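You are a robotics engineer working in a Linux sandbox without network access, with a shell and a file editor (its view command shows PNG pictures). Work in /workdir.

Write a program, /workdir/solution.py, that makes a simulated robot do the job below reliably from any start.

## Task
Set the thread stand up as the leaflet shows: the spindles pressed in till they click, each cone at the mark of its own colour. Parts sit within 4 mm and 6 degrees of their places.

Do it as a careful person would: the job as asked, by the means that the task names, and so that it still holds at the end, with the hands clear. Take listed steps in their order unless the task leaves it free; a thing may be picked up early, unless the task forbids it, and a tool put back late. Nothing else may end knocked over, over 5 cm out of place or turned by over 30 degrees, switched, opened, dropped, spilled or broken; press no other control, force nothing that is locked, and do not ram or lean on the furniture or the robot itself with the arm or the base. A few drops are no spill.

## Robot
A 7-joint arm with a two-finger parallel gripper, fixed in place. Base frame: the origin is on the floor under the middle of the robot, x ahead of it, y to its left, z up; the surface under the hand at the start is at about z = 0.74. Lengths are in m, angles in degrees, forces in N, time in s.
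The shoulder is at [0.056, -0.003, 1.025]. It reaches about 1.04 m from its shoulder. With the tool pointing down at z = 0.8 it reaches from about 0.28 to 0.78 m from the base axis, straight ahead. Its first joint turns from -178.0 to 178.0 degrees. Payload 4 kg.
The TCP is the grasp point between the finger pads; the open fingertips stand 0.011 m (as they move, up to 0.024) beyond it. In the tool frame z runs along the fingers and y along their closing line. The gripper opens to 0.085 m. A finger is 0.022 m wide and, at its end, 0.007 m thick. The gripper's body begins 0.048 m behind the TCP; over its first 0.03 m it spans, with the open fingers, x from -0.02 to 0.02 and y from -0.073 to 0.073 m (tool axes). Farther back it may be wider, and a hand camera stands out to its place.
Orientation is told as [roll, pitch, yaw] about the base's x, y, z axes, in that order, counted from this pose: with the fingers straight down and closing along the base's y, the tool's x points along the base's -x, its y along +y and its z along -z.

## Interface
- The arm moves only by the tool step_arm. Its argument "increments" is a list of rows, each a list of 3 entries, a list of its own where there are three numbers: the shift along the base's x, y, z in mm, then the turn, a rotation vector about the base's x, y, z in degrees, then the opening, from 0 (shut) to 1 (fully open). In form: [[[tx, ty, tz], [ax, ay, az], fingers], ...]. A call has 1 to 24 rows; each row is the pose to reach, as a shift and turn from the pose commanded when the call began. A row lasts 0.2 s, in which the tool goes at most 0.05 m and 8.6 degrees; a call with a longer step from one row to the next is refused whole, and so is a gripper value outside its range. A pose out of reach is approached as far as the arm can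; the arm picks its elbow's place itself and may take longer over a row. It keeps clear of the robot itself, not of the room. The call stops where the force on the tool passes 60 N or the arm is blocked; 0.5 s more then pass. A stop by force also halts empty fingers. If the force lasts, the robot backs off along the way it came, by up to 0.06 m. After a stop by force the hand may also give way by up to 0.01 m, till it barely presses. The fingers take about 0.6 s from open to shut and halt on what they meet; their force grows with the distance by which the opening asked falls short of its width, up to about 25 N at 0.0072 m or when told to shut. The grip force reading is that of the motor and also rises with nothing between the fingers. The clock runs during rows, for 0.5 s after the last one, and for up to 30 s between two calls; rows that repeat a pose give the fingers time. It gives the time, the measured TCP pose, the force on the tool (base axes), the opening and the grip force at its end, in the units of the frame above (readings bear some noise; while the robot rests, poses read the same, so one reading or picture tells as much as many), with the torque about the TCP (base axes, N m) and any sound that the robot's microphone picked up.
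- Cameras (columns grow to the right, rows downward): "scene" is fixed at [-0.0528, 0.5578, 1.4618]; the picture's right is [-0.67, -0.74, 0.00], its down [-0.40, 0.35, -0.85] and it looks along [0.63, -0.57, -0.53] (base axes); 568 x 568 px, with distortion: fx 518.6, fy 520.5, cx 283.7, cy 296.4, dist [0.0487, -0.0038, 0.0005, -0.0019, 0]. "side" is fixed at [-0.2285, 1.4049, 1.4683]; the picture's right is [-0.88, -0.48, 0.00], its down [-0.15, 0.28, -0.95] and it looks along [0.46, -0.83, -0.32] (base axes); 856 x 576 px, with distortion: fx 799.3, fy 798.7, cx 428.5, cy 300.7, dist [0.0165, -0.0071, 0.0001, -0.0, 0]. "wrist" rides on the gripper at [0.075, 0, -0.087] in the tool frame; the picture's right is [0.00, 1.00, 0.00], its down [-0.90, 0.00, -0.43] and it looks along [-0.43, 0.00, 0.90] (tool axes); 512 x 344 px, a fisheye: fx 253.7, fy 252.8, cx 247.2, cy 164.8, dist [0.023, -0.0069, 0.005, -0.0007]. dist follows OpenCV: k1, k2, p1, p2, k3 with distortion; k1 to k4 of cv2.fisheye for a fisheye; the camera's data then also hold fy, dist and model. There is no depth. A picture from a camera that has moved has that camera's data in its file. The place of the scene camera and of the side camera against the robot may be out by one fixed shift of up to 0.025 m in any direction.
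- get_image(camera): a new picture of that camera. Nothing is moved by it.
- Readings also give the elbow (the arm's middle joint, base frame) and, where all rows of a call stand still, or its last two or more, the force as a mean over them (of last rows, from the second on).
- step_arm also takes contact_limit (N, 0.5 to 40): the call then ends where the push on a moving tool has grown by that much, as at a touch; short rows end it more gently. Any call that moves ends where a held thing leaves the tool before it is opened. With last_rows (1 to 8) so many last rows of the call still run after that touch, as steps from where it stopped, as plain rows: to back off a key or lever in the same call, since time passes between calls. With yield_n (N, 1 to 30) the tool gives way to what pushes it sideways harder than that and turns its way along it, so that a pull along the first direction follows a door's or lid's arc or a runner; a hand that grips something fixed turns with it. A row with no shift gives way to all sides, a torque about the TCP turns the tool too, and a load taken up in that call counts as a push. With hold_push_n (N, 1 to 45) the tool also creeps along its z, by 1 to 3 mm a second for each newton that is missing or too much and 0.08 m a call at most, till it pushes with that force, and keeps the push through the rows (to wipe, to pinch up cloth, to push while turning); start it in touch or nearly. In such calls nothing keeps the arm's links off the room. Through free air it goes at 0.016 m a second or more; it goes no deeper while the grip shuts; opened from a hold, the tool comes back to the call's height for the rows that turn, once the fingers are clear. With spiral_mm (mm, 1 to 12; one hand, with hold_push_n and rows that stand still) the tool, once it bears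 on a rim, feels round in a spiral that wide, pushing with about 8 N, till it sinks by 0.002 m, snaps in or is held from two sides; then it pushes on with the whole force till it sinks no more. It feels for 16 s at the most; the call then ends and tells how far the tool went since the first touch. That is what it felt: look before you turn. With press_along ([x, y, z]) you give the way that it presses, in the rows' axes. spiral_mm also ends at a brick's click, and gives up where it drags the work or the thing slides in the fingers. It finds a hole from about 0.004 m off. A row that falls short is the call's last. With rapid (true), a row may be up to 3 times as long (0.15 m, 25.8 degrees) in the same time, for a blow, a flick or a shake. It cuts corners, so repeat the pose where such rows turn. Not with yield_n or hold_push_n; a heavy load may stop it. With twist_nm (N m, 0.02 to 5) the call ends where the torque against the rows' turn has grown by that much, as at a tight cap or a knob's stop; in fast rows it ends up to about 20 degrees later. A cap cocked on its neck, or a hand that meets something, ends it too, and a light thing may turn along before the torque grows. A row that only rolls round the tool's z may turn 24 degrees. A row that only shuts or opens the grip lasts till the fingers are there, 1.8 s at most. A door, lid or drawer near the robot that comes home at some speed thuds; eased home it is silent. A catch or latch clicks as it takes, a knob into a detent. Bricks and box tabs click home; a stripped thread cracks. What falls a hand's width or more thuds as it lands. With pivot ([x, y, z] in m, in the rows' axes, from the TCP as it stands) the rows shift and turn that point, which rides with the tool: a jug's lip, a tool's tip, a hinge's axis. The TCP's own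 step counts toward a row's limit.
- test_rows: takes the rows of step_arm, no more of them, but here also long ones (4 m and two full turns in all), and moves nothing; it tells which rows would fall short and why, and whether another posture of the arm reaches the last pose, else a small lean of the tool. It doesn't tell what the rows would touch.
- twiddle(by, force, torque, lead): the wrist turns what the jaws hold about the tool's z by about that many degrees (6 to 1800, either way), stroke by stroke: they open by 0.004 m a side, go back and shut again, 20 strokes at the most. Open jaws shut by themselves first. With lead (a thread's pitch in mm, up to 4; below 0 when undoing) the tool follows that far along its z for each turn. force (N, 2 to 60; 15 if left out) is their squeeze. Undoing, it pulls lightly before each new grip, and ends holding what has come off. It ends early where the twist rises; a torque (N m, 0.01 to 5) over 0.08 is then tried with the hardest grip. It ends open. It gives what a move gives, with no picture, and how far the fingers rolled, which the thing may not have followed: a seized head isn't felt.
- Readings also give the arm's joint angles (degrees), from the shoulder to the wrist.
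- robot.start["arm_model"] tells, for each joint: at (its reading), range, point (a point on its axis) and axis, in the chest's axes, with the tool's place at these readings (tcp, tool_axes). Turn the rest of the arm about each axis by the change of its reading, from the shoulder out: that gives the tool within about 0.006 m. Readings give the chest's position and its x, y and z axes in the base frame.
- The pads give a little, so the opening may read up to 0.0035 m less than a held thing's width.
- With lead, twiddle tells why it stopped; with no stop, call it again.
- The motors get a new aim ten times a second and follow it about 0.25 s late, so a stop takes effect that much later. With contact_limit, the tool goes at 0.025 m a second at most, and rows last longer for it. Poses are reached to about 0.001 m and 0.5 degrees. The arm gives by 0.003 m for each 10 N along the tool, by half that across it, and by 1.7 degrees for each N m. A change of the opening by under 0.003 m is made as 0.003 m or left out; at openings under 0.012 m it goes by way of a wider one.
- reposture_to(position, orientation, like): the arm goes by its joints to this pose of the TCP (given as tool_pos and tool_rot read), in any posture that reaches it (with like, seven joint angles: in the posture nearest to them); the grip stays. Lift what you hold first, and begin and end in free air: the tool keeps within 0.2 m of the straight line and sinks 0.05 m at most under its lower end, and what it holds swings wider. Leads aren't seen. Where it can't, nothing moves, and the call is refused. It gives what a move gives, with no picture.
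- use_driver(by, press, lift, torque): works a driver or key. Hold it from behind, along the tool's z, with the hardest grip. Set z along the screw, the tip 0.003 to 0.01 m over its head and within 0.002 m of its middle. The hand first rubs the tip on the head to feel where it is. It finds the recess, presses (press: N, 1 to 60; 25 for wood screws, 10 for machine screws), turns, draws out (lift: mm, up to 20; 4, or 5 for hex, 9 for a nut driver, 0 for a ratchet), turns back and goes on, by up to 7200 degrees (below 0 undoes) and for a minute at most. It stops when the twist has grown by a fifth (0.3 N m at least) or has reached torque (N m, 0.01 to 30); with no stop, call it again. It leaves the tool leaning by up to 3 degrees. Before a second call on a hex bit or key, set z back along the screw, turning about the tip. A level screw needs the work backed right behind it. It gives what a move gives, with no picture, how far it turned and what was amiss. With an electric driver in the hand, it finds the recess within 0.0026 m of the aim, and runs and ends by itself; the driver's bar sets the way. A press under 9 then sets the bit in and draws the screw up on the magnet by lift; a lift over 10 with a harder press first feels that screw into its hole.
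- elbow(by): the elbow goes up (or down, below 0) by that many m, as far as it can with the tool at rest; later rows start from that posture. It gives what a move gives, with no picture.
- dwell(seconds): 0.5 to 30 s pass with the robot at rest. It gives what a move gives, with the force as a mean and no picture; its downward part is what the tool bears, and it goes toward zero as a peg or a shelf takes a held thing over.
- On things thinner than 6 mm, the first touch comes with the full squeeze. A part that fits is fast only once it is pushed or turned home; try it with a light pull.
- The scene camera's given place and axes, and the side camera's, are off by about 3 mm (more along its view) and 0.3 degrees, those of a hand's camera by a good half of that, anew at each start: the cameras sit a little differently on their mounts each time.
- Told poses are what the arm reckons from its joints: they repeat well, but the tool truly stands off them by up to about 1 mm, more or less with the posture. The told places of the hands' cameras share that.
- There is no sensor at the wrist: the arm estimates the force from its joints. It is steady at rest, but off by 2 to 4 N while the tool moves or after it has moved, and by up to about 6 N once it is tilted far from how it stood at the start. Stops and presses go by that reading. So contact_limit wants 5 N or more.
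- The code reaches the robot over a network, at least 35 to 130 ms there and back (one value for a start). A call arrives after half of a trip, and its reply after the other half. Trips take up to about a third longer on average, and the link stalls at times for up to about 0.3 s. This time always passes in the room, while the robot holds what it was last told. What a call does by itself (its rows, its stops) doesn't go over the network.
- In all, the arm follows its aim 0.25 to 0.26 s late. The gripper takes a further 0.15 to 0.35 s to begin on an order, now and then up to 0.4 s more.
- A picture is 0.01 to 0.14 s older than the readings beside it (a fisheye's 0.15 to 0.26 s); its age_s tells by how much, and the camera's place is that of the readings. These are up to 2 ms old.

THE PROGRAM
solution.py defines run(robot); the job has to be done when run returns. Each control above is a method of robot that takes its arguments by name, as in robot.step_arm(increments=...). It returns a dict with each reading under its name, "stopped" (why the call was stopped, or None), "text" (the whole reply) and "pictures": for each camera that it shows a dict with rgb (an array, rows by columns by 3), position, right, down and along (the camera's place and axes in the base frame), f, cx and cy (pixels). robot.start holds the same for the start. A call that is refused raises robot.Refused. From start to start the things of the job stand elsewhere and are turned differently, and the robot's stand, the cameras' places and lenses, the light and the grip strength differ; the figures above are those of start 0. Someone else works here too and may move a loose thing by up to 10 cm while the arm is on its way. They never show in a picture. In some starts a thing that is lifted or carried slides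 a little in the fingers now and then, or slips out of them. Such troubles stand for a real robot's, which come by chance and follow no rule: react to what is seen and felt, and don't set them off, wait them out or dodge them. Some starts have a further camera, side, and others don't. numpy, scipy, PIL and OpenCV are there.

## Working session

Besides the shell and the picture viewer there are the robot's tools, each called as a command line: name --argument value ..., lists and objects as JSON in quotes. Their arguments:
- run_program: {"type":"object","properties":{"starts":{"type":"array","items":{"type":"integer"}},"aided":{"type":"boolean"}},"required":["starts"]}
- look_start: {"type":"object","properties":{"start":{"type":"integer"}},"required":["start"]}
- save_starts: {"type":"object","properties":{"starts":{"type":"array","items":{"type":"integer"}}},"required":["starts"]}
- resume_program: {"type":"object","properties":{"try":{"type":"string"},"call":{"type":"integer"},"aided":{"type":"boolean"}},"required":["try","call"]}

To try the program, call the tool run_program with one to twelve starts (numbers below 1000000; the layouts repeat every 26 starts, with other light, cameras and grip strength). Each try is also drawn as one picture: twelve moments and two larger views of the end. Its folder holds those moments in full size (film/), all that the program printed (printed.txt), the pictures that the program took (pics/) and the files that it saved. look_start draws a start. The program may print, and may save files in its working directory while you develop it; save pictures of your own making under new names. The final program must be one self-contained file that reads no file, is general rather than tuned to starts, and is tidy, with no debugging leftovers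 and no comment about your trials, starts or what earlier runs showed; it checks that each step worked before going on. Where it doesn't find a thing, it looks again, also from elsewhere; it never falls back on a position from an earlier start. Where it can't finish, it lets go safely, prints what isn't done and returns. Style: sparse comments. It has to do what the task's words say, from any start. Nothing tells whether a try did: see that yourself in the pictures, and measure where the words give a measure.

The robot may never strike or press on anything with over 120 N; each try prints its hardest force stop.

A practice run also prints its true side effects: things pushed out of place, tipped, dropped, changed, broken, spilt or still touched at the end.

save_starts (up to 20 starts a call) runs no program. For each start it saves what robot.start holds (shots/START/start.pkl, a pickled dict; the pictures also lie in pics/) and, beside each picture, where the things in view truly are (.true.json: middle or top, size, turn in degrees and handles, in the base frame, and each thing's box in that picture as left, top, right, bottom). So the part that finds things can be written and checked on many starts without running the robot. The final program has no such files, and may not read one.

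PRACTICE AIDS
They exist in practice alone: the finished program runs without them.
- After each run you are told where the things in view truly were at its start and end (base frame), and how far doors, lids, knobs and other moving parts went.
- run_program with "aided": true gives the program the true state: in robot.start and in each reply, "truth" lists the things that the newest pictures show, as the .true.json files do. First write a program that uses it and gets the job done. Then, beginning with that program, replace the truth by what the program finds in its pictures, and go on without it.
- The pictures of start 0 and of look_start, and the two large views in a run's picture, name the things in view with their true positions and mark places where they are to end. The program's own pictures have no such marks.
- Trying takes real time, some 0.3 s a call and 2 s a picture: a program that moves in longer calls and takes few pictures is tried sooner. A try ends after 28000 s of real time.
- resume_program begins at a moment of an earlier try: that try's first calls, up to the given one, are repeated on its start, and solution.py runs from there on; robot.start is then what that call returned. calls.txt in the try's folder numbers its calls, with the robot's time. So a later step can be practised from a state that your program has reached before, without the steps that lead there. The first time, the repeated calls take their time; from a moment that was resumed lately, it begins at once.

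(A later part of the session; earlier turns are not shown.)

```bash
cd /workdir && cat src/30_shapes.py | sed -n 70,115p; sed -n 1,25p src/40_fitting.py; sed -n 150,191p src/50_finding.py; cat src/60_arm.py
```

```text
        near[near] = (self.distance(points[near, None] + ways[near, None] * steps[..., None]) < -0.0003).any(1)
        return near


COLOURS = ("yellow", "pink", "teal")
SLOTS = (-0.1, 0.0, 0.1)
PLATE, MARK_X, SOCKET_X, SOCKET_TOP, EYE_X = 0.02, -0.039, 0.06, 0.047, -0.058
UPPER, LOWER = dict(rims=(False, True)), dict(rims=(True, False))

BASE = Shape(Solid("white", (0, PLATE), 0.02, (0.0449, 0.1298), (0.014, 0), **UPPER),
             Solid("any", (PLATE, SOCKET_TOP), half=(0.0137, 0.0137), at=(SOCKET_X, 0), **UPPER),
             patch("dark", SOCKET_TOP, half=(0.0064, 0.0064), at=(SOCKET_X, 0)),
             *[patch("dark", PLATE, 0.00455, at=(0, y)) for y in SLOTS],
             *[patch("vivid", PLATE, half=(0.008, 0.022), at=(MARK_X, y)) for y in SLOTS])
SPINDLE = Shape(Solid("brass", (0, 0.004), (0.003, 0.0044), **LOWER), Solid("brass", (0.004, 0.014), 0.0044, **UPPER),
                Solid("metal", (0.014, 0.0926), 0.0044, **UPPER), Solid("any", (0.0926, 0.094), (0.0044, 0.0033), **UPPER))
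PAD, PINCHED_PAD = (Shape(Solid("red", (0, 0.006), 0.025), Solid("red", (0, 0.006), 0.0052, hollow=True), squash=squash)
                    for squash in (1.0, 0.95))
HOLDER = Shape(Solid("black", (0, 0.045), (0.0157, 0.0119)), patch("dark", 0.045, 0.0049))
MAST = Shape(Solid("metal", (0, 0.25), half=(0.00585, 0.00585)))
# the sides of a lying rod mirror the table, so only its upper face or the glint along it shows well
LYING = {"mast": [Shape(Solid("metal", (0, 0.25), half=(0.0002, 0.00585), at=(-0.0056, 0)))],
         "spindle": [SPINDLE, Shape(Solid("brass", (0, 0.004), (0.003, 0.004), **LOWER),
                                    Solid("brass", (0.004, 0.014), 0.004, **UPPER),
                                    Solid("bright", (0.014, 0.094), 0.0017, at=(-0.0015, 0), **UPPER))]}
# seen from the fingers, the mast's foot is lighter than the hole under it and its top end darker than what lies beyond
HELD_MAST = Shape(Solid("bright", (0, 0.002), half=(0.00585, 0.00585), **LOWER),
                  Solid("metal", (0.002, 0.248), half=(0.00585, 0.00585), rims=(False, False)),
                  Solid("dark", (0.248, 0.25), half=(0.00585, 0.00585), **UPPER))
LEAFLET = Shape(Solid("white", (0, 0.305), half=(0.001, 0.21)))
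RACKS = {"spindle": Shape(Solid("any", (0, 0.02), half=(0.017, 0.03))),
         "mast": Shape(Solid("any", (0, 0.035), half=(0.018, 0.018)))}


def cone_shape(colour):
    return Shape(Solid("any", (0, 0.009), 0.0205, **LOWER), Solid(colour, (0.009, 0.0142), (0.021, 0.0271), **LOWER),
                 Solid(colour, (0.0142, 0.0942), (0.0271, 0.0185)), Solid(colour, (0.0942, 0.096), (0.0185, 0.013), **UPPER),
                 Solid("any", (0.096, 0.108), (0.013, 0.0119), **UPPER), patch("dark", 0.108, 0.0088))


def guide_shape(colours):
    return Shape(Solid("black", (0, 0.0235), half=(0.0117, 0.0117)),
                 Solid("black", (0, 0.0072), half=(0.014, 0.005), at=(-0.0255, 0)),
                 Solid("black", (0, 0.0072), half=(0.0044, 0.105), at=(-0.0437, 0)),
                 *[Solid(colour, (0, 0.0062), radius, at=(EYE_X, y), hollow=hollow)
                   for colour, y in zip(colours, SLOTS) for radius, hollow in ((0.0108, False), (0.0048, True))])


def outline(shape, pose, view, screens=()):
    """Visible edge points of a shape: places, pixels, outward picture normals, lengths in pixels and paints."""
    eye = pose.inverse() @ view.eye.p
    points, run, one, other, sharp = np.split(shape.edges, [3, 6, 9, 12], axis=1)
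    facing = ((eye - points) * one).sum(1) > 0, ((eye - points) * other).sum(1) > 0
    rim = facing[0] != facing[1]
    i = np.flatnonzero(rim | (facing[0] & (sharp[:, 0] > 0)))
    i = i[view.sees(pose @ points[i])] if len(i) else i
    i = i[~shape.hides(points[i], eye)]
    for screen, place in screens:
        i = i[~screen.hides((place.inverse() @ pose) @ points[i], place.inverse() @ view.eye.p)]
    places = pose @ points[i]
    uv = view.project(places)
    along = view.project(pose @ (points[i] + run[i] / 10)) - uv
    across = unit(along)[:, ::-1] * (1, -1)
    outward = view.project(pose @ (points[i] + 1e-4 * (one[i] + other[i]))) - uv
    across *= np.where((across * outward).sum(1) < 0, -1, 1)[:, None]
    flat = np.isin(shape.paints[i], ("dark", "vivid"))
    return places, uv, across, 10 * np.linalg.norm(along, axis=1), np.where(rim[i] | flat, shape.paints[i], "crease")


def find_edges(view, uv, across, paints, reach, keep=4):
    """The strongest colour steps along each normal that suit the paint: offsets in pixels and strengths."""
    best = np.argmax(scores, axis=0)
    return [(grid[i], headings[best[i]]) for i in peaks(np.max(scores, axis=0), count)]


def guesses(part, views, thorough):
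    """Poses worth trying for a part, with the doubt in their place and tilt: first as it usually stands, then fallen."""
    shape = part.shape

    def spots(paint, z, least, most, apart):
        return distinct([p for view in views for p in view.blobs(paint, z, least, most)], apart)

    def tipped(tilts, step, doubt):
        return [(tilt, toward, doubt) for tilt in tilts for toward in range(0, 360, step)]

    if part.kind == "guide":
        heights, tilts, doubt = ((0.03, 0.065, 0.13), (0, 60, 120, 180), 12) if thorough else ((0.01,), (0, -171), 3)
        return [(row @ Pose([0, 0, 0], rot_y(tilt)) @ Pose([-EYE_X, 0, -0.005]), 0.008, doubt)
                for z in heights for row in rows_of_three(views, TABLE + z, 8e-5, 7e-4) for tilt in tilts]
    if part.kind == "mast" and not thorough:
        return [(pose @ Pose([0, 0, 0], rot_z(yaw)), 0.003, 1)
                for pose in standing_rods(shape, 0.0065, views, 12) for yaw in (-30, 0, 30)]
    if part.kind == "mast":
        return [(resting(shape, middle, tilt, toward), (0.006, 0.004, 0.02), 4)
                for middle, toward in lying_rods(shape, 0.0065, views, 10) for tilt in (90, 82, 98)]
    if part.kind == "spindle" and not thorough:
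        return [(pose, 0.003, 1) for pose in standing_rods(shape, 0.0044, views, 70)]
    if part.kind == "spindle":
        return [(resting(shape, tip + rot_z(a) @ [0.04, 0, 0], tilt, a), 0.005, doubt)
                for tip in spots("brass", TABLE + 0.008, 3e-5, 2.5e-4, 0.012)
                for tilt, a, doubt in tipped((90, 70, 110), 20, 6)]
    if part.kind == "pad":
        seeds = spots("red", TABLE + 0.015, 3e-4, 4e-3, 0.015)
        if not thorough:
            return [(Pose(p), 0.006, 4) for p in seeds]
        return [(resting(shape, p, tilt, a), 0.008, doubt) for p in seeds for tilt, a, doubt in tipped((25, 60), 60, 15)]
    if part.kind == "holder":
        seeds = spots("black", TABLE + 0.022, 3e-4, 3e-3, 0.015)
        stances = tipped((95,), 30, 10) + tipped((30, 62, 130), 45, 14) if thorough else [(0, 0, 8), (180, 0, 8)]
        return [(resting(shape, p, tilt, a), 0.006, doubt) for p in seeds for tilt, a, doubt in stances]
    seeds = spots(part.colour, TABLE + (0.035 if thorough else 0.06), 9e-4, 9e-3, 0.025)
    stances = tipped((96,), 30, 10) + tipped((40, 70, 120), 45, 14) if thorough else [(0, 0, 4)]
    return [(resting(shape, p, tilt, a), 0.011, doubt) for p in seeds for tilt, a, doubt in stances]


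SHOULDER = np.array([0.06, 0.0, 1.025])
UPPER_ARM, FOREARM, WRIST = 0.4208, 0.3143, 0.3095
JOINT_LIMITS = np.array([170, 120, 165, 138, 160, 110, 166])
FULL_GAP = 0.085


class Setback(Exception):
    """A step did not work out, but may be tried again."""


class Missing(Setback):
    """A search of the whole table was in vain."""


def azimuth(p):
    return heading(p - SHOULDER)


def forearm_at(joints):
    upper = rot_z(joints[0]) @ rot_y(joints[1])
    return Pose(SHOULDER + UPPER_ARM * upper[:, 2], upper @ rot_z(-joints[2]) @ rot_y(joints[3]))


def tool_at(joints):
    hand = rot_z(-joints[4]) @ rot_y(joints[5]) @ rot_z(180 - joints[6])
    return forearm_at(joints) @ Pose(FOREARM * UP + WRIST * hand[:, 2], hand)


def joints_for(tool, swivel, flip):
    """Joint angles for a tool pose with the elbow swung aside by swivel degrees, or None."""
    wrist = tool.p - WRIST * tool.axis - SHOULDER
    span = norm(wrist)
    if not 0.26 < span < UPPER_ARM + FOREARM - 0.016:
        return None
    ahead = wrist / span
    aside = rot_z(heading(ahead)) @ EY
    out = np.cos(np.radians(swivel)) * np.cross(ahead, aside) + np.sin(np.radians(swivel)) * aside
    cosine = (UPPER_ARM ** 2 + span ** 2 - FOREARM ** 2) / (2 * UPPER_ARM * span)
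    upper = cosine * ahead + np.sqrt(1 - cosine ** 2) * out
    joints, frame = [], np.eye(3)
    for link, way, sign in ((upper, 1, 1), (wrist - UPPER_ARM * upper, -1, 1), (tool.axis, -1, flip)):
        local = frame.T @ link
        around, bend = heading(sign * local), sign * angle(local, UP)
        joints += [way * around, bend]
        frame = frame @ rot_z(around) @ rot_y(bend)
    joints = np.array(joints + [-heading(frame.T @ -tool.R[:, 0])])
    return joints if (np.abs(joints) < JOINT_LIMITS).all() else None


def posture(tools, near=None):
    """The easiest posture for the first pose from which the others can be reached in a line: its strain and joints."""
    best = (np.inf, None)
    for flip, swivel in itertools.product((1, -1), (0, -15, 15, -30, 30, -50, 50)):
        strain = abs(swivel) / 30 + (flip < 0) / 2
        if strain > best[0]:
            continue
        chain = [joints_for(tool, swivel, flip) for tool in tools]
        if any(joints is None or np.abs(joints - chain[0]).max() > 70 for joints in chain[:1] + chain):
            continue
        strain += sum(max(0, 20 - abs(joints[5])) / 10 for joints in chain)
        if near is not None:
            strain += np.abs(chain[0] - near).max() / 100
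        best = min(best, (strain, chain[0]), key=lambda option: option[0])
    return best


class Arm:
    """The robot's controls, in terms of tool poses."""

    def __init__(self, robot):
        self.robot, self.lens, self.clicked = robot, Lens(), False
        self.note(robot.start)
        self.aim, self.opening = self.tool, self.gap

    def note(self, reply, goal=None):
        R = Rotation.from_euler("xyz", reply["tool_rot"], degrees=True).as_matrix()
        self.tool = Pose(reply["tool_pos"], R @ TOOL_DOWN)
        self.gap, self.joints = reply["finger_gap"], np.array(reply["joint angles"])
        self.stopped = reply.get("stopped") or ""
        self.clicked |= any(word in str(reply.get("heard")) for word in ("snap", "click"))
        miss = np.inf
        if goal and not self.stopped:
            miss = norm(goal.p - self.tool.p) + 0.1 * norm(rotvec(goal.R @ self.tool.R.T))
        self.aim = goal if miss < 0.0018 else self.tool
        return miss < 0.006

    def move(self, goal, opening=None, step=0.04, rest=1, **options):
        """Goes in a straight line; tells whether the tool got there."""
        self.opening = self.opening if opening is None else opening
        shift, spin = 1000 * (goal.p - self.aim.p), np.degrees(rotvec(goal.R @ self.aim.R.T))
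        count = int(np.clip(np.ceil(max(norm(shift) / 1000 / step, norm(spin) / 8)), 1, 24 - rest))
        shares = [min(1, (i + 1) / count) for i in range(count + rest)]
        rows = [[(s * shift).tolist(), (s * spin).tolist(), float(min(1, self.opening / FULL_GAP))] for s in shares]
        return self.note(self.robot.step_arm(increments=rows, **options), goal)

    def fingers(self, opening):
        self.move(self.aim, opening)

    def feel_down(self, force, radius):
        """Presses down and searches in a spiral for a way in."""
        self.move(self.aim, rest=2, hold_push_n=force, spiral_mm=radius, press_along=[0, 0, -1])
        self.aim = self.tool

    def swing(self, goal, joints):
        """Goes by the joints; tells whether the tool got there."""
        angles = Rotation.from_matrix(goal.R @ TOOL_DOWN).as_euler("xyz", degrees=True)
        try:
            reply = self.robot.reposture_to(position=goal.p.tolist(), orientation=angles.tolist(), like=joints.tolist())
        except self.robot.Refused:
            self.stopped = ""
            return False
        return self.note(reply, goal)

    def look(self):
        return View(self.robot.get_image(camera="wrist")["pictures"]["wrist"], self.lens, self.tool, self.gap)
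```

```bash
cd /workdir && cat src/70_planning.py src/75_choices.py
```

```text
@functools.lru_cache
def hand_balls(gap):
    """Balls that cover the hand, as rows of centre and radius in the tool frame."""
    pieces = finger_boxes(gap)
    tips, links = (np.vstack([filled(corners) for corners in some]) for some in (pieces[:2], pieces[2:]))
    balls = [(*p, 0) for p in np.vstack(pieces[:2] + [thinned(tips, 0.009)])]
    balls += [(*p, 0.005 * ramp(fingertip(gap) - p[2], 0.02, 0.05)) for p in thinned(links, 0.012)]
    balls += [(0, y, -0.07, 0.023) for y in (-0.03, 0, 0.03)]
    balls += [(0, 0, z, 0.05) for z in np.arange(-0.105, -0.34, -0.03)]
    balls += [(0.08, 0, -0.1, 0.03), (0.05, 0, -0.12, 0.02), (-0.05, 0, -0.11, 0.03)]
    return np.array(balls + [(0.058, y, -0.165, 0.028) for y in (-0.03, 0, 0.03)])


def skin_balls(shape, pose=Pose([0, 0, 0]), radius=0.0):
    return np.column_stack([pose @ shape.skin, np.full(len(shape.skin), radius)])


FOREARM_BALLS = np.array([(0, 0, z, 0.05) for z in np.linspace(0.1, FOREARM, 6)])


def clearance(balls, tools, things, margins=0.0):
    """The least room between the things and the balls, carried through these tool poses, beyond the margin for each."""
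    points = np.vstack([tool @ balls[:, :3] for tool in tools])
    radii = np.add.outer(np.broadcast_to(margins, len(tools)), balls[:, 3]).ravel()
    room = 0.05
    for shape, pose in things:
        near = np.linalg.norm(points - pose @ shape.middle, axis=1) - radii < shape.size + room
        if near.any():
            room = min(room, (shape.distance(pose.inverse() @ points[near]) - radii[near]).min())
    return room


def lowest(balls, tools):
    return min(((tool @ balls[:, :3])[:, 2] - balls[:, 3]).min() for tool in tools)


def farthest(balls, tools):
    return max((np.linalg.norm((tool @ balls[:, :3])[:, :2], axis=1) + balls[:, 3]).max() for tool in tools)


def stance_cost(tool, lift, gap, things):
    """How awkward it is for the hand to come straight down to this pose; infinite where it cannot."""
    strain, joints = posture([tool, tool.shifted(lift * UP)])
    balls = hand_balls(gap)
    if strain == np.inf or lowest(balls[balls[:, 2] < -0.03], [tool]) < TABLE + 0.02:
        return np.inf
    room = min(clearance(balls, [tool.shifted(z * UP) for z in np.linspace(0, lift, 5)], things),
               clearance(FOREARM_BALLS, [forearm_at(joints)], things) - 0.015)
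    return np.inf if room < 0.003 else strain + 300 * max(0, 0.018 - room)


def bearing_cost(tool):
    """The hand works best with its camera on the robot's side."""
    return abs(wrap(heading(tool.R @ EY) - 90 - azimuth(tool.p) - 25)) / 60


def cheapest(options, extra):
    """Of (cost, option) pairs, the one whose cost with extra(option) is least, as such a pair."""
    best = (np.inf, None)
    for cost, option in sorted(options, key=lambda pair: pair[0]):
        if cost >= best[0]:
            break
        best = min(best, (cost + extra(option), option), key=lambda pair: pair[0])
    return best


# heights: where on its axis a part is gripped; bite: how far the fingertips pass that point; lean: of the hand to that axis
Grip = collections.namedtuple("Grip", "heights bite width opening lean")
GRIPS = {"spindle": Grip((0.08, 0.068, 0.052, 0.036), 0.022, 0.009, 0.03, 15),
         "pad": Grip((0.003,), 0.007, 0.0465, 0.066, 20),
         "holder": Grip((0.028,), 0.012, 0.028, 0.048, 15),
         "cone": Grip((0.07, 0.082), 0.014, 0.045, 0.066, 15),
         "mast": Grip((0.23, 0.165), 0.022, 0.012, 0.036, 20),
         "guide": Grip((0.015,), 0.008, 0.024, 0.044, 15)}
Grasp = collections.namedtuple("Grasp", "pose held height lean opening")


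def grasps(part):
    """The ways to take a part between the fingers, each with its cost."""
    grip, shape = GRIPS[part.kind], part.shape
    poses = [part.pose]
    if part.kind in ("mast", "pad"):
        poses.append(part.pose @ Pose([0, 0, shape.height], rot_y(180)))
    rolls = {"guide": (0,), "mast": (0, 90, 180, 270)}.get(part.kind, range(0, 360, 10))
    foot = (part.pose @ shape.skin)[:, 2].min()
    floors = [foot + 0.001]
    if part.kind == "pad":
        # the fingertips have to go right down beside a pad; on a peg it has room for them below it
        perched = foot > TABLE + 0.0105 and not -0.0025 < foot - TABLE - PLATE < 0.01
        floors = [foot] + [foot - 0.008] * int(perched)
    for pose, roll, floor in itertools.product(poses, rolls, floors):
        if part.round and pose.tilt > 20:
            pose = Pose(pose.p, rot_z(heading(pose.axis)) @ rot_y(pose.tilt))
        pose = pose @ Pose([0, 0, 0], rot_z(roll))
        for (rank, height), lean in itertools.product(enumerate(grip.heights), range(-175, 180, 5)):
            R = pose.R @ tool_rotation(0, lean)
            if -R[2, 2] < 0.6 or (part.kind == "guide" and pose.tilt < 45 and not 0 <= lean <= 45):
                continue
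            point = pose @ [0, 0, height]
            dip = 0.011 * abs(R[2, 0]) + (grip.width / 2 + 0.007) * abs(R[2, 1])
            bite = min(grip.bite, (point[2] - floor - dip) / -R[2, 2])
            if bite + 0.011 * abs(R[2, 0]) < 0.0015 or (part.kind == "pad" and bite < 0.002):
                continue
            tool = Pose(point - (fingertip(grip.width) - bite) * R[:, 2], R)
            cost = abs(abs(lean) - grip.lean) / 15 + 2 * (lean < 0) + 3 * abs(R[2, 1]) + 150 * (grip.bite - bite)
            sideways = pose.tilt > 45
            cost += abs(rank - (sideways and part.kind != "cone")) + bearing_cost(tool) * (0.3 if sideways else 1)
            cost += 20 * max(0, 0.8 + R[2, 2]) * sideways
            grasp = Grasp(pose, tool.inverse() @ pose, height, lean, grip.opening)
            yield cost, grasp
            # in a tight spot the fingers open only as far as they must
            yield cost + max(-0.5, 4 - 1.5 * len(part.shunned)), grasp._replace(opening=grip.opening - 0.009)


def route(start, joints, goal, goal_joints, balls, things):
    """Poses with their joints by which the arm can swing to the goal, clear of all things, over the table and fairly low."""
    ends = [(end.p, clearance(balls, [end], things) - 0.002) for end in (start, goal)]
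    floor = min(TABLE + 0.05, lowest(balls, [start, goal]) - 0.003)
    bound = max(0.92, farthest(balls, [start, goal]) + 0.01)

    def aside(tool, height, radius):
        out = (tool.p - SHOULDER) * (1, 1, 0)
        return tool.at_height(max(tool.p[2], height)).shifted(-unit(out) * max(0, norm(out) - radius))

    def clear(a, qa, b, qb):
        errors = a.p - tool_at(qa).p, b.p - tool_at(qb).p
        shares = np.linspace(0, 1, int(max(norm(b.p - a.p) / 0.012, np.abs(qb - qa).max() / 4)) + 3)
        tools = [tool_at(qa + s * (qb - qa)).shifted((1 - s) * errors[0] + s * errors[1]) for s in shares]
        # only straight over the ends may the hand be as near to things as it is there
        margins = [min(0.02, *[room + 0.4 * norm((tool.p - p)[:2]) for p, room in ends]) for tool in tools]
        return (lowest(balls, tools) > floor and farthest(balls, tools) < bound
                and clearance(balls, tools, things, margins) > 0
                and clearance(FOREARM_BALLS, [forearm_at(qa + s * (qb - qa)) for s in shares], things) > 0.015)

    low = min(start.p[2], goal.p[2])
    for rise, radius in sorted(itertools.product((0, 0.04, 0.08, 0.13, 0.19, 0.26, 0.34), (1, 0.52, 0.42)),
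                               key=lambda way: way[0] + (0.06 if way[1] < 1 else 0) + (0.03 if way[1] < 0.5 else 0)):
        path = [(start, joints)]
        for end, inward in ((start, 1), (start, radius), (goal, radius), (goal, 1)):
            stop = aside(end, low + rise, inward)
            if min(norm(stop.p - path[-1][0].p), norm(stop.p - goal.p)) > 0.01:
                _, q = posture([stop], joints if end is start else goal_joints)
                path += [(stop, q)] if q is not None else []
        path.append((goal, goal_joints))
        if all(clear(*a, *b) for a, b in zip(path, path[1:])):
            return path[1:]
    return None


def headroom(shape, pose, tool, least=0.0):
    """How far the hand has to rise for its fingertips to be above a part."""
    return max(0.05, least, (pose @ shape.skin)[:, 2].max() - (tool @ [0, 0, fingertip(0)])[2] + 0.018)


def tool_for(held, pose, spin):
    return pose @ Pose([0, 0, 0], rot_z(spin)) @ held.inverse()


def placement(part, held, pose, rise, things):
    """The easiest way to bring a held part down to a pose: its cost, the turn about the part's axis and the drop left."""
    spins = {"guide": (0,), "mast": (0, 90, 180, 270)}.get(part.kind, range(0, 360, 10))
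    drops = (0.002, 0.005, 0.008, 0.012, 0.018, 0.026) if part.kind == "pad" else (0,)
    # the camera must not see a pad edge-on
    most_lean = {"pad": 42, "guide": 82}.get(part.kind, 66)
    gap, options = GRIPS[part.kind].opening, []
    for spin, drop in itertools.product(spins, drops):
        tool = tool_for(held, pose.shifted(drop * UP), spin)
        lean = angle(tool.axis, -UP)
        if lean < most_lean and lowest(hand_balls(gap), [tool]) > TABLE:
            options.append((bearing_cost(tool) + max(0, lean - 35) / 15 + 300 * drop + 3 * abs(tool.R[2, 1]), (spin, drop)))

    def extra(option):
        tool = tool_for(held, pose.shifted(option[1] * UP), option[0])
        return stance_cost(tool, headroom(part.shape, pose, tool, rise), gap, things)

    return cheapest(options, extra)


def parking(part, held, base, things):
    """The best way to set a part down on the bare table for a new grip: its cost and the tool's pose."""
    stances = [(0, 0, 0)] if part.kind in ("pad", "holder", "cone", "guide") else []
    if part.kind == "guide":
        # let go while it stands aslant on its eyes, an overturned guide drops right way up
        stances += [(2 + slant / 20, -slant, toward) for slant in (45, 60, 72) for toward in range(0, 360, 45)]
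    elif part.kind != "pad":
        tilt = 96 if part.kind in ("holder", "cone") else 90
        stances += [(cost, tilt, way * toward) for cost, toward in ((2, 90), (3, 120), (3, 60)) for way in (1, -1)]
    spots, options = [base @ [x, y, 0] for x in (-0.14, -0.21) for y in (0, -0.07, 0.07)], []
    for (cost, tilt, toward), spot in itertools.product(stances, spots):
        pose = resting(part.shape, spot, tilt, azimuth(spot) + toward, TABLE)
        if clearance(skin_balls(part.shape), [pose], things) > 0.03:
            options.append((cost + 4 * norm(spot - spots[0]), pose))
    cost, pose = cheapest(options, lambda pose: placement(part, held, pose, 0, things)[0])
    if pose:
        spin, drop = placement(part, held, pose, 0, things)[1]
        return cost, tool_for(held, pose.shifted(drop * UP), spin)
    balls = np.vstack([hand_balls(GRIPS[part.kind].opening), skin_balls(part.shape, held)])
    tools = [Pose(spot, tool_rotation(azimuth(spot) + 20, 10)) for spot in spots]
    tools = [tool.shifted((TABLE - lowest(balls, [tool])) * UP) for tool in tools]
    return 20, max(tools, key=lambda tool: clearance(balls, [tool], things))


def choose_grasp(part, rise, things, onward):
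    """The best grasp, given what the rest will cost with the part held so; None if there is none."""
    known = {}

    def extra(grasp):
        tool, gap = grasp.pose @ grasp.held.inverse(), grasp.opening
        key = grasp.height, grasp.lean, round(grasp.held.p[2] / 0.003)
        if known.get(key) == np.inf:
            return np.inf
        lift = headroom(part.shape, grasp.pose, tool, rise)
        cost = stance_cost(tool, lift, gap, things)
        way_down = [tool.shifted(z * UP) for z in np.linspace(0, lift, 5)]
        if cost == np.inf or clearance(hand_balls(gap), way_down, [(part.shape, grasp.pose)]) < 0.003:
            return np.inf
        if key not in known:
            known[key] = onward(grasp.held)
        again = sum(2 * (norm(rotvec(tool.R @ other.R.T)) < 0.3) + (norm(tool.p - other.p) < 0.02) for other in part.shunned)
        return cost + known[key] + again

    return cheapest(grasps(part), extra)[1]


def way_out(part, things):
    """How to drag a part from a tight spot to one where it can be gripped: the tool's pose on it and the shift, or None."""
    points, balls, shares = part.pose @ part.shape.skin, skin_balls(part.shape), np.linspace(0, 1, 9)
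    top = np.r_[part.middle[:2], points[np.linalg.norm((points - part.middle)[:, :2], axis=1) < 0.02, 2].max()]
    tools = [aimed_at(top, azimuth(top) + turned, lean, fingertip(0))
             for turned in range(-40, 180, 30) for lean in (0, 15, -15)]
    tools = [(stance_cost(tool, 0.04, 0, things), tool) for tool in tools]
    options = []
    for toward, length in itertools.product(range(0, 360, 15), (0.045, 0.075)):
        shift = rot_z(toward) @ [length, 0, 0]
        rooms = np.array([clearance(balls, [part.pose.shifted(share * shift)], things) for share in shares])
        if rooms.min() > min(0, rooms[0]) - 0.004:
            options.append((10 * length - 500 * np.minimum(rooms, 0.002).mean(), shift))
    for _, shift in sorted(options, key=lambda option: option[0])[:24]:
        moved = copy.copy(part)
        moved.pose = part.pose.shifted(shift)
        stops = np.outer(shares[2::2], shift)
        _, tool = cheapest(tools, lambda tool: max(stance_cost(tool.shifted(stop), 0.04, 0, things) for stop in stops))
        if tool and choose_grasp(moved, 0, things, lambda held: 0):
            return tool, shift
    return None
```

```bash
cd /workdir && cat src/80_bench.py src/85_hand.py
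```

```text
Seat = collections.namedtuple("Seat", "kind slot")
# heights of a part's foot over the table where it enters its seat and where it is home, and how far it may stand proud
Levels = collections.namedtuple("Levels", "entry home proud")
LEVELS = {"spindle": Levels(PLATE, 0.006, 0.004), "pad": Levels(0.1, PLATE, 0.015), "holder": Levels(0.1, 0.026, 0.006),
          "cone": Levels(0.1, 0.026, 0.008), "mast": Levels(SOCKET_TOP, PLATE, 0.008), "guide": Levels(0.27, 0.252, 0.005)}
SEATS = [Seat(kind, slot) for kind in LEVELS for slot in ((None,) if kind in ("mast", "guide") else range(3))]
# in whose edges a lost part is easily seen
DECOYS = {"spindle": ("spindle", "mast", "cone"), "mast": ("spindle", "cone"), "holder": ("holder",)}


def stroke(seat):
    return LEVELS[seat.kind].entry - LEVELS[seat.kind].home


class Bench:
    """What is known about the things on the table."""

    def __init__(self):
        self.base = self.leaflet = self.colours = None
        self.parts, self.racks, self.voids, self.backdrop, self.mounted = [], [], [], [], {}

    def unpack(self, base, views):
        self.base, self.colours = base, mark_colours(base, views)
        self.parts = ([Part("cone", cone_shape(colour), colour) for colour in COLOURS]
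                      + [Part(kind, shape) for kind, shape in (("holder", HOLDER), ("pad", PAD)) for _ in SLOTS]
                      + [Part("guide", guide_shape(self.colours)), Part("mast", MAST)]
                      + [Part("spindle", SPINDLE) for _ in SLOTS])

    def things(self, but=None):
        """What the hand has to keep clear of; the fingertips may come nearer to the stand's plate than to the rest."""
        known = [(part.shape, part.pose) for part in self.parts if part is not but]
        known += [(BASE, self.base and self.base.shifted(-0.0025 * UP)), (LEAFLET, self.leaflet)]
        return [(shape, pose) for shape, pose in known + self.racks if pose]

    def screens(self, point, but=None, reach=0.13):
        """The parts that may hide something at this point."""
        return [(part.shape, part.pose) for part in self.parts
                if part.pose and part is not but and norm((part.middle - point)[:2]) < reach]

    def suited(self, seat):
        """The loose parts that belong in a seat."""
        return [part for part in self.parts if part.kind == seat.kind and part not in self.mounted.values()
                and (not part.colour or part.colour == self.colours[seat.slot])]

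    def describe(self, seat):
        place = f" at the {self.colours[seat.slot]} mark" if self.colours and seat.slot is not None else ""
        return seat.kind + place

    def entry(self, seat):
        """The pose of a part that is about to enter its seat."""
        spot = (SOCKET_X, 0) if seat.slot is None else (0, SLOTS[seat.slot])
        return self.base @ Pose([*spot, LEVELS[seat.kind].entry])

    def home(self, seat):
        return self.entry(seat).shifted(-stroke(seat) * UP)

    def in_line(self, part, seat):
        """Whether a part stands upright in or over its seat; the guide's weight leans the mast a little."""
        if not part.pose or part.pose.tilt > (22 if part.kind == "pad" else 10):
            return False
        if part.kind == "guide" and abs(wrap(part.pose.yaw - self.base.yaw)) > 10:
            return False
        return norm((part.pose.p - self.home(seat).p)[:2]) < (0.011 if part.kind == "guide" else 0.007)

    def seated(self, part, seat):
        return self.in_line(part, seat) and part.pose.p[2] - self.home(seat).p[2] < LEVELS[seat.kind].proud

    def move_base(self, pose):
        change, self.base = pose @ self.base.inverse(), pose
        for part in self.mounted.values():
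            part.pose = change @ part.pose

    def track_base(self, views, screens=()):
        """Measures the stand again; False if the views show that it is not where it was."""
        screens = self.screens(self.base.p, reach=0.2) + list(screens)
        for doubt, enough in ((1, 0.25), (4, 0.35)):
            shift, tilt = (0.002 * doubt, 0.002 * doubt, 0.0003), (0.05, 0.05, 0.5 * doubt)
            fit = Fit(BASE, self.base, views, shift, tilt, screens=screens)
            if fit.lengths.max(initial=0) < 250:
                return True
            if fit.support > enough:
                self.move_base(fit.pose.levelled())
                return True
        return False

    def track(self, part, guess, views, shift, tilt):
        """Measures a part near a guess, and forgets its place if it is not there."""
        fit = refit(part, guess, views, shift, tilt, self.screens(guess.p, but=part))
        part.pose = self.surfaced(part.shape, fit.pose) if (fit.proof if len(views) > 1 else fit.support) > 0.2 else None
        part.hint = guess @ part.shape.middle
        return fit

    def surfaced(self, shape, pose):
        """Raises a measured pose that dips into the table or, lying, into the stand's plate."""
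        points = pose @ shape.skin
        floor = np.where(self.on_stand(points, 0.007) & (pose.tilt > 45), self.base.p[2] + PLATE, TABLE)
        return pose.shifted(max(0, (floor - points[:, 2]).max()) * UP)

    def against(self, part):
        """A loose part, other than a rod, that touches this one."""
        balls, barred = skin_balls(part.shape), (part, *self.mounted.values())
        loose = (other for other in self.parts if other.pose and other not in barred and not other.rod)
        return next((other for other in loose if clearance(balls, [part.pose], [(other.shape, other.pose)]) < 0.004), None)

    def taken(self, shape, pose, but=None):
        """Whether a thing of this shape and pose would lie within a known one or under the leaflet."""
        points = pose @ shape.skin
        behind, along, _ = self.leaflet.inverse() @ (pose @ shape.middle)
        if behind > -0.003 and abs(along) < 0.22:
            return True
        inside = np.zeros(len(points), bool)
        for other, place in self.things(but):
            if norm(place @ other.middle - pose @ shape.middle) < other.size + shape.size and other not in RACKS.values():
                inside |= other.distance(place.inverse() @ points) < (-0.001 if other is BASE else 0.004)
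        return inside.mean() > 0.4

    def detect(self, views, lost, fallen=True):
        """Looks through the views for these parts, first as they usually stand, then fallen."""
        for thorough, name in itertools.product({False, fallen}, dict.fromkeys(part.name for part in lost)):
            alike = [part for part in lost if part.name == name and not part.pose]
            if not alike:
                continue
            known = [(part.shape, part.pose) for part in self.parts if part.pose and part.kind in DECOYS.get(name, ())]
            shown = [view.beside(known) for view in views] if known else views
            tries = [(self.lifted(alike[0].shape, pose), *doubt) for pose, *doubt in guesses(alike[0], shown, thorough)]
            tries += [guess for seat in SEATS if seat.kind == alike[0].kind for guess in self.perches(seat, thorough)]
            fits = [self.try_guess(alike[0], shown, *guess) for guess in tries]
            for fit in sorted(filter(None, fits), key=lambda fit: -fit.proof):
                if alike and self.credible(alike[0], fit, 0.25 if thorough and not alike[0].colour else 0.2):
                    part = alike.pop()
                    part.pose = self.surfaced(part.shape, fit.pose)

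    def perches(self, seat, thorough):
        """Guesses at a part that is in its seat or, if thorough, stuck on its way in."""
        if not thorough:
            return [(self.home(seat), 0.003, 2)]
        stances = [(share, np.eye(3)) for share in (0.3, 0.65, 1)]
        if seat.kind == "pad":
            stances += [(0.95, rot_z(toward) @ rot_y(30)) for toward in range(0, 360, 60)]
        return [(self.home(seat) @ Pose(share * stroke(seat) * UP, R), (0.003, 0.003, 0.012), 6) for share, R in stances]

    def credible(self, part, fit, least):
        """Whether a fit shows a real part; where a nearer look has found nothing, it takes more to believe it."""
        middle = fit.pose @ part.shape.middle
        floor = (fit.pose @ part.shape.skin)[:, 2].min() - TABLE
        highest = 0.28 if part.kind == "guide" else 0.11
        least += 0.1 * self.doubts(part, middle)
        if fit.proof < least or not -0.006 < floor < highest or self.taken(part.shape, fit.pose):
            return False
        # a tray's rim looks like a fallen rod, but it did so at the outset too
        before = nearest(self.backdrop, middle) if part.rod and fit.pose.tilt > 45 else []
        return not before or fit.proof > 4 * refit(part, fit.pose, before, 0.003, 1.5).proof

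    def doubts(self, part, point):
        return sum(name == part.name and norm(place - point) < 0.02 for name, place in self.voids)

    def forget(self, part):
        """Marks a part as having to be looked for, first where it was thought to be."""
        part.hint, part.pose = part.middle, None

    def on_stand(self, points, inset=0.0):
        return BASE.distance((self.base.inverse() @ points) * (1, 1, 0) + PLATE / 2 * UP) < -inset

    def vacate(self, seat):
        part = self.mounted.pop(seat)
        part.hint, part.pose = self.home(seat) @ part.shape.middle, None

    def lifted(self, shape, pose):
        """Raises a guess that was made for the table where the stand's plate lies under it."""
        return pose.shifted((PLATE - 0.003) * UP) if self.on_stand(pose @ shape.middle) else pose

    def try_guess(self, part, views, guess, shift, tilt):
        middle = guess @ part.shape.middle
        if self.taken(part.shape, guess):
            return None
        near = nearest([view for view in views if view.sees(middle)[0]], middle)
        return refit(part, guess, near, shift, tilt, self.screens(middle)) if len(near) > 1 else None

    def note_outset(self, views):
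        """Keeps how the table looks without the parts; spindles and mast that stand at the outset do so in racks."""
        if all(part.pose for part in self.parts):
            self.backdrop = [view.beside([(part.shape, part.pose) for part in self.parts]) for view in views]
        for kind, rack in RACKS.items():
            poses = [part.pose for part in self.parts if part.kind == kind and part.pose and part.pose.tilt < 5]
            for pose in poses:
                row = max((other.p - pose.p for other in poses), key=norm)
                self.racks.append((rack, Pose(pose.p, rot_z(heading(row) + 90 if row.any() else pose.yaw))))


class Hand:
    """The arm with what it carries, moving clear of the things on the bench."""

    def __init__(self, robot, bench):
        self.arm, self.bench = Arm(robot), bench
        self.part = self.held = self.gripped = self.pivot = self.grip_gap = None

    def balls(self):
        balls = hand_balls(round(self.arm.gap, 3))
        return np.vstack([balls, skin_balls(self.part.shape, self.held, 0.003)]) if self.part else balls

    def room(self, tool):
        return clearance(self.balls(), [tool], self.bench.things())

    def load(self):
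        return [(self.part.shape, self.arm.tool @ self.held)] if self.part else []

    def persist(self, move):
        """Makes a move; if it is stopped for a lost grip that turns out to hold, goes on."""
        for _ in range(4):
            if move():
                return True
            if not self.part or "left the tool" not in self.arm.stopped:
                break
            self.arm.move(self.arm.aim)
            self.look()
        return False

    def move(self, goal, **options):
        return self.persist(lambda: self.arm.move(goal, **options))

    def lower(self, height, force=6):
        """Goes straight down until something is felt; tells how far short it ended."""
        for _ in range(2):
            self.move(self.arm.aim.at_height(height), contact_limit=force)
            if self.arm.tool.p[2] - height < 0.0045:
                break
        return self.arm.tool.p[2] - height

    def go(self, goal, joints=None):
        """Takes a clear way to a pose in free air; tells whether it got there."""
        arm = self.arm
        joints = posture([goal], arm.joints)[1] if joints is None else joints
        if joints is None or self.room(goal) < 0.003:
            return False
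        for _ in range(2):
            path = route(arm.aim, arm.joints, goal, joints, self.balls(), self.bench.things())
            if path and all(self.leg(*stop) for stop in path):
                return True
            if not path or arm.stopped:
                break
        return False

    def go_above(self, tool, height):
        """Goes to a height over a pose, in a posture from which the hand can come straight down."""
        above = tool.shifted(height * UP)
        return self.go(above, posture([above, tool], self.arm.joints)[1])

    def leg(self, goal, joints):
        """One stretch of a way, straight in the joints; a long one is taken in halves."""
        arm = self.arm
        span = np.abs(joints - arm.joints).max()
        if span < 20 and norm(goal.p - arm.aim.p) < 0.09:
            return self.move(goal, step=0.025)
        if span < 70 and self.persist(lambda: arm.swing(goal, joints)):
            return True
        if span < 70 and arm.stopped:
            return False
        if span < 12:
            return self.move(goal, step=0.025)
        halfway = (arm.joints + joints) / 2
        nearer = self.leg(tool_at(halfway), halfway) and np.abs(joints - arm.joints).max() < 0.8 * span
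        return nearer and self.leg(goal, joints)

    def look(self):
        """Takes a picture, and checks in it how a carried part sits in the fingers."""
        view = self.arm.look()
        if self.part and not self.see_load(view):
            part, self.part = self.part, None
            part.hint = (self.arm.tool @ self.held) @ part.shape.middle
            self.arm.fingers(GRIPS[part.kind].opening)
            raise Setback(f"the {part.name} slipped from the fingers")
        return view

    def see_load(self, view):
        """Measures how the carried part has slid or swung; False if it is no longer between the fingers."""
        if self.arm.gap < 0.004:
            return False
        shape = {"pad": PINCHED_PAD, "mast": HELD_MAST}.get(self.part.kind, self.part.shape)
        closing, last = view.tool.R @ EY, view.tool @ self.held
        between = view.tool @ [(x, 0, fingertip(view.gap) - z)
                               for x in (-0.009, 0, 0.009) for z in np.arange(0, 0.036, 0.003)]

        def fit_from(held, doubt, swing):
            pose = view.tool @ held
            axes = np.column_stack([np.cross(closing, pose.axis), closing, pose.axis])
            shift, tilt = (0.0008 * doubt, 0.0004, 0.004 * doubt), (0.4, swing, 0.01)
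            fit = Fit(shape, pose, [view], shift, tilt, axes, view.tool @ self.pivot)
            fit.support *= shape.distance(fit.pose.inverse() @ between).min() < 0.002
            return fit

        fit = fit_from(self.gripped, 1, 0.5 if shape is HELD_MAST else 2.5)
        slid = [self.gripped @ Pose(by * UP) for by in ((0, -0.015, -0.03, 0.015) if self.part.rod else (0,))]
        if fit.support < 0.3:
            swung = [Pose(self.pivot, rot_y(a)) @ held.shifted(-self.pivot) for held in slid for a in range(-60, 61, 15)]
            others, margin = [fit_from(held, 3, 7) for held in swung + [self.held]], 0.1
        else:
            others, margin = [fit] + [fit_from(held, 1, 2) for held in slid], 0.045
        other = max(others, key=lambda fit: fit.support - 0.003 * angle(fit.pose.axis, last.axis))
        if other.support > max(0.2, fit.support + margin):
            fit, self.gripped = other, view.tool.inverse() @ other.pose
        if fit.support > 0.15:
            self.held = view.tool.inverse() @ fit.pose
        return fit.support > 0.15 or (self.part.kind != "pad" and abs(self.arm.gap - self.grip_gap) < 0.003)

    def peek(self, tool):
        """A picture from beside a tool pose, to give depth to the one taken from the pose itself."""
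        side, back = tool.R @ EY, -rot_z(azimuth(tool.p)) @ EX
        for (z, x), way in itertools.product(((0.025, 0), (0, 0), (0.025, 0.04)), (1, -1)):
            goal = tool.shifted(way * 0.04 * side + z * UP + x * back)
            if self.room(goal) > 0.012 and self.go(goal):
                return [self.look()]
        return []

    def pinch(self, width):
        """Gives felt a light squeeze, to just this width."""
        for _ in range(3):
            self.arm.fingers(width + 0.008)
            self.arm.fingers(width)
            if abs(self.arm.gap - width) < 0.0012:
                return

    def take(self, part, grasp):
        """Shuts the fingers on a part that stands between them."""
        grip, point = GRIPS[part.kind], grasp.height * UP
        if part.kind == "pad":
            self.pinch(grip.width)
        else:
            self.arm.fingers(0)
        if not 0.7 * grip.width < self.arm.gap < 1.3 * grip.width:
            self.arm.fingers(grasp.opening)
            raise Setback(f"the fingers missed the {part.name}")
        seen = self.arm.tool.inverse() @ (grasp.pose @ point)
        self.held = self.gripped = grasp.held.shifted((seen - grasp.held @ point) * (1, 0, 1))
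        self.part, self.pivot, self.grip_gap, part.pose = part, self.held @ point, self.arm.gap, None

    def lift(self, height):
        """Raises what was just taken; on the stand gently, so that a part that is fast does not take the stand along."""
        start, name = self.arm.aim, self.part.name
        gently = dict(contact_limit=8) if self.bench.on_stand((start @ self.held).p) else {}
        if not self.move(start.shifted(height * UP), step=0.015, **gently) and self.arm.stopped:
            self.move(start)
            self.release()
            raise Setback(f"the {name} does not come free")
        self.look()

    def release(self, rise=0.0):
        """Lets go and draws straight up."""
        part, self.part = self.part, None
        part.pose = self.arm.tool @ self.held
        self.arm.fingers(GRIPS[part.kind].opening)
        self.arm.move(self.arm.aim.shifted(headroom(part.shape, part.pose, self.arm.tool, rise) * UP), step=0.02)

    def withdraw(self):
        """Draws straight up into free air."""
        if self.arm.tool.p[2] < TABLE + 0.32:
            goals = [self.arm.aim.shifted(rise * UP) for rise in (0.04, 0.07, 0.11)]
            self.arm.move(next((goal for goal in goals if self.room(goal) > 0.015), goals[-1]), step=0.02)

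    def press(self, point, forces):
        """Presses straight down on a point with the shut fingertips, with one force after the other till it clicks."""
        arm = self.arm
        tools = [aimed_at(point, azimuth(point) + turned, 0, fingertip(0) + 0.03) for turned in (25, 70, 115, -25)]
        tool = min(tools, key=lambda tool: posture([tool, tool.shifted(-0.04 * UP)], arm.joints)[0])
        if not self.go(tool):
            raise Setback("there is no way to press from above")
        arm.fingers(0)
        self.lower(tool.p[2] - 0.032)
        for force in forces:
            if not arm.clicked:
                arm.move(arm.aim, rest=8, hold_push_n=force)
        arm.move(tool.shifted(0.01 * UP))
        arm.fingers(0.04)

    def drag(self, tool, shift):
        """Bears lightly on what lies under the shut fingertips at this pose, and draws it along."""
        arm = self.arm
        arm.fingers(0)
        if self.go_above(tool, 0.04) and 0.0025 < self.lower(tool.p[2] - 0.006) < 0.015:
            arm.move(arm.aim.shifted(shift), step=0.004, hold_push_n=6, press_along=[0, 0, -1])
```

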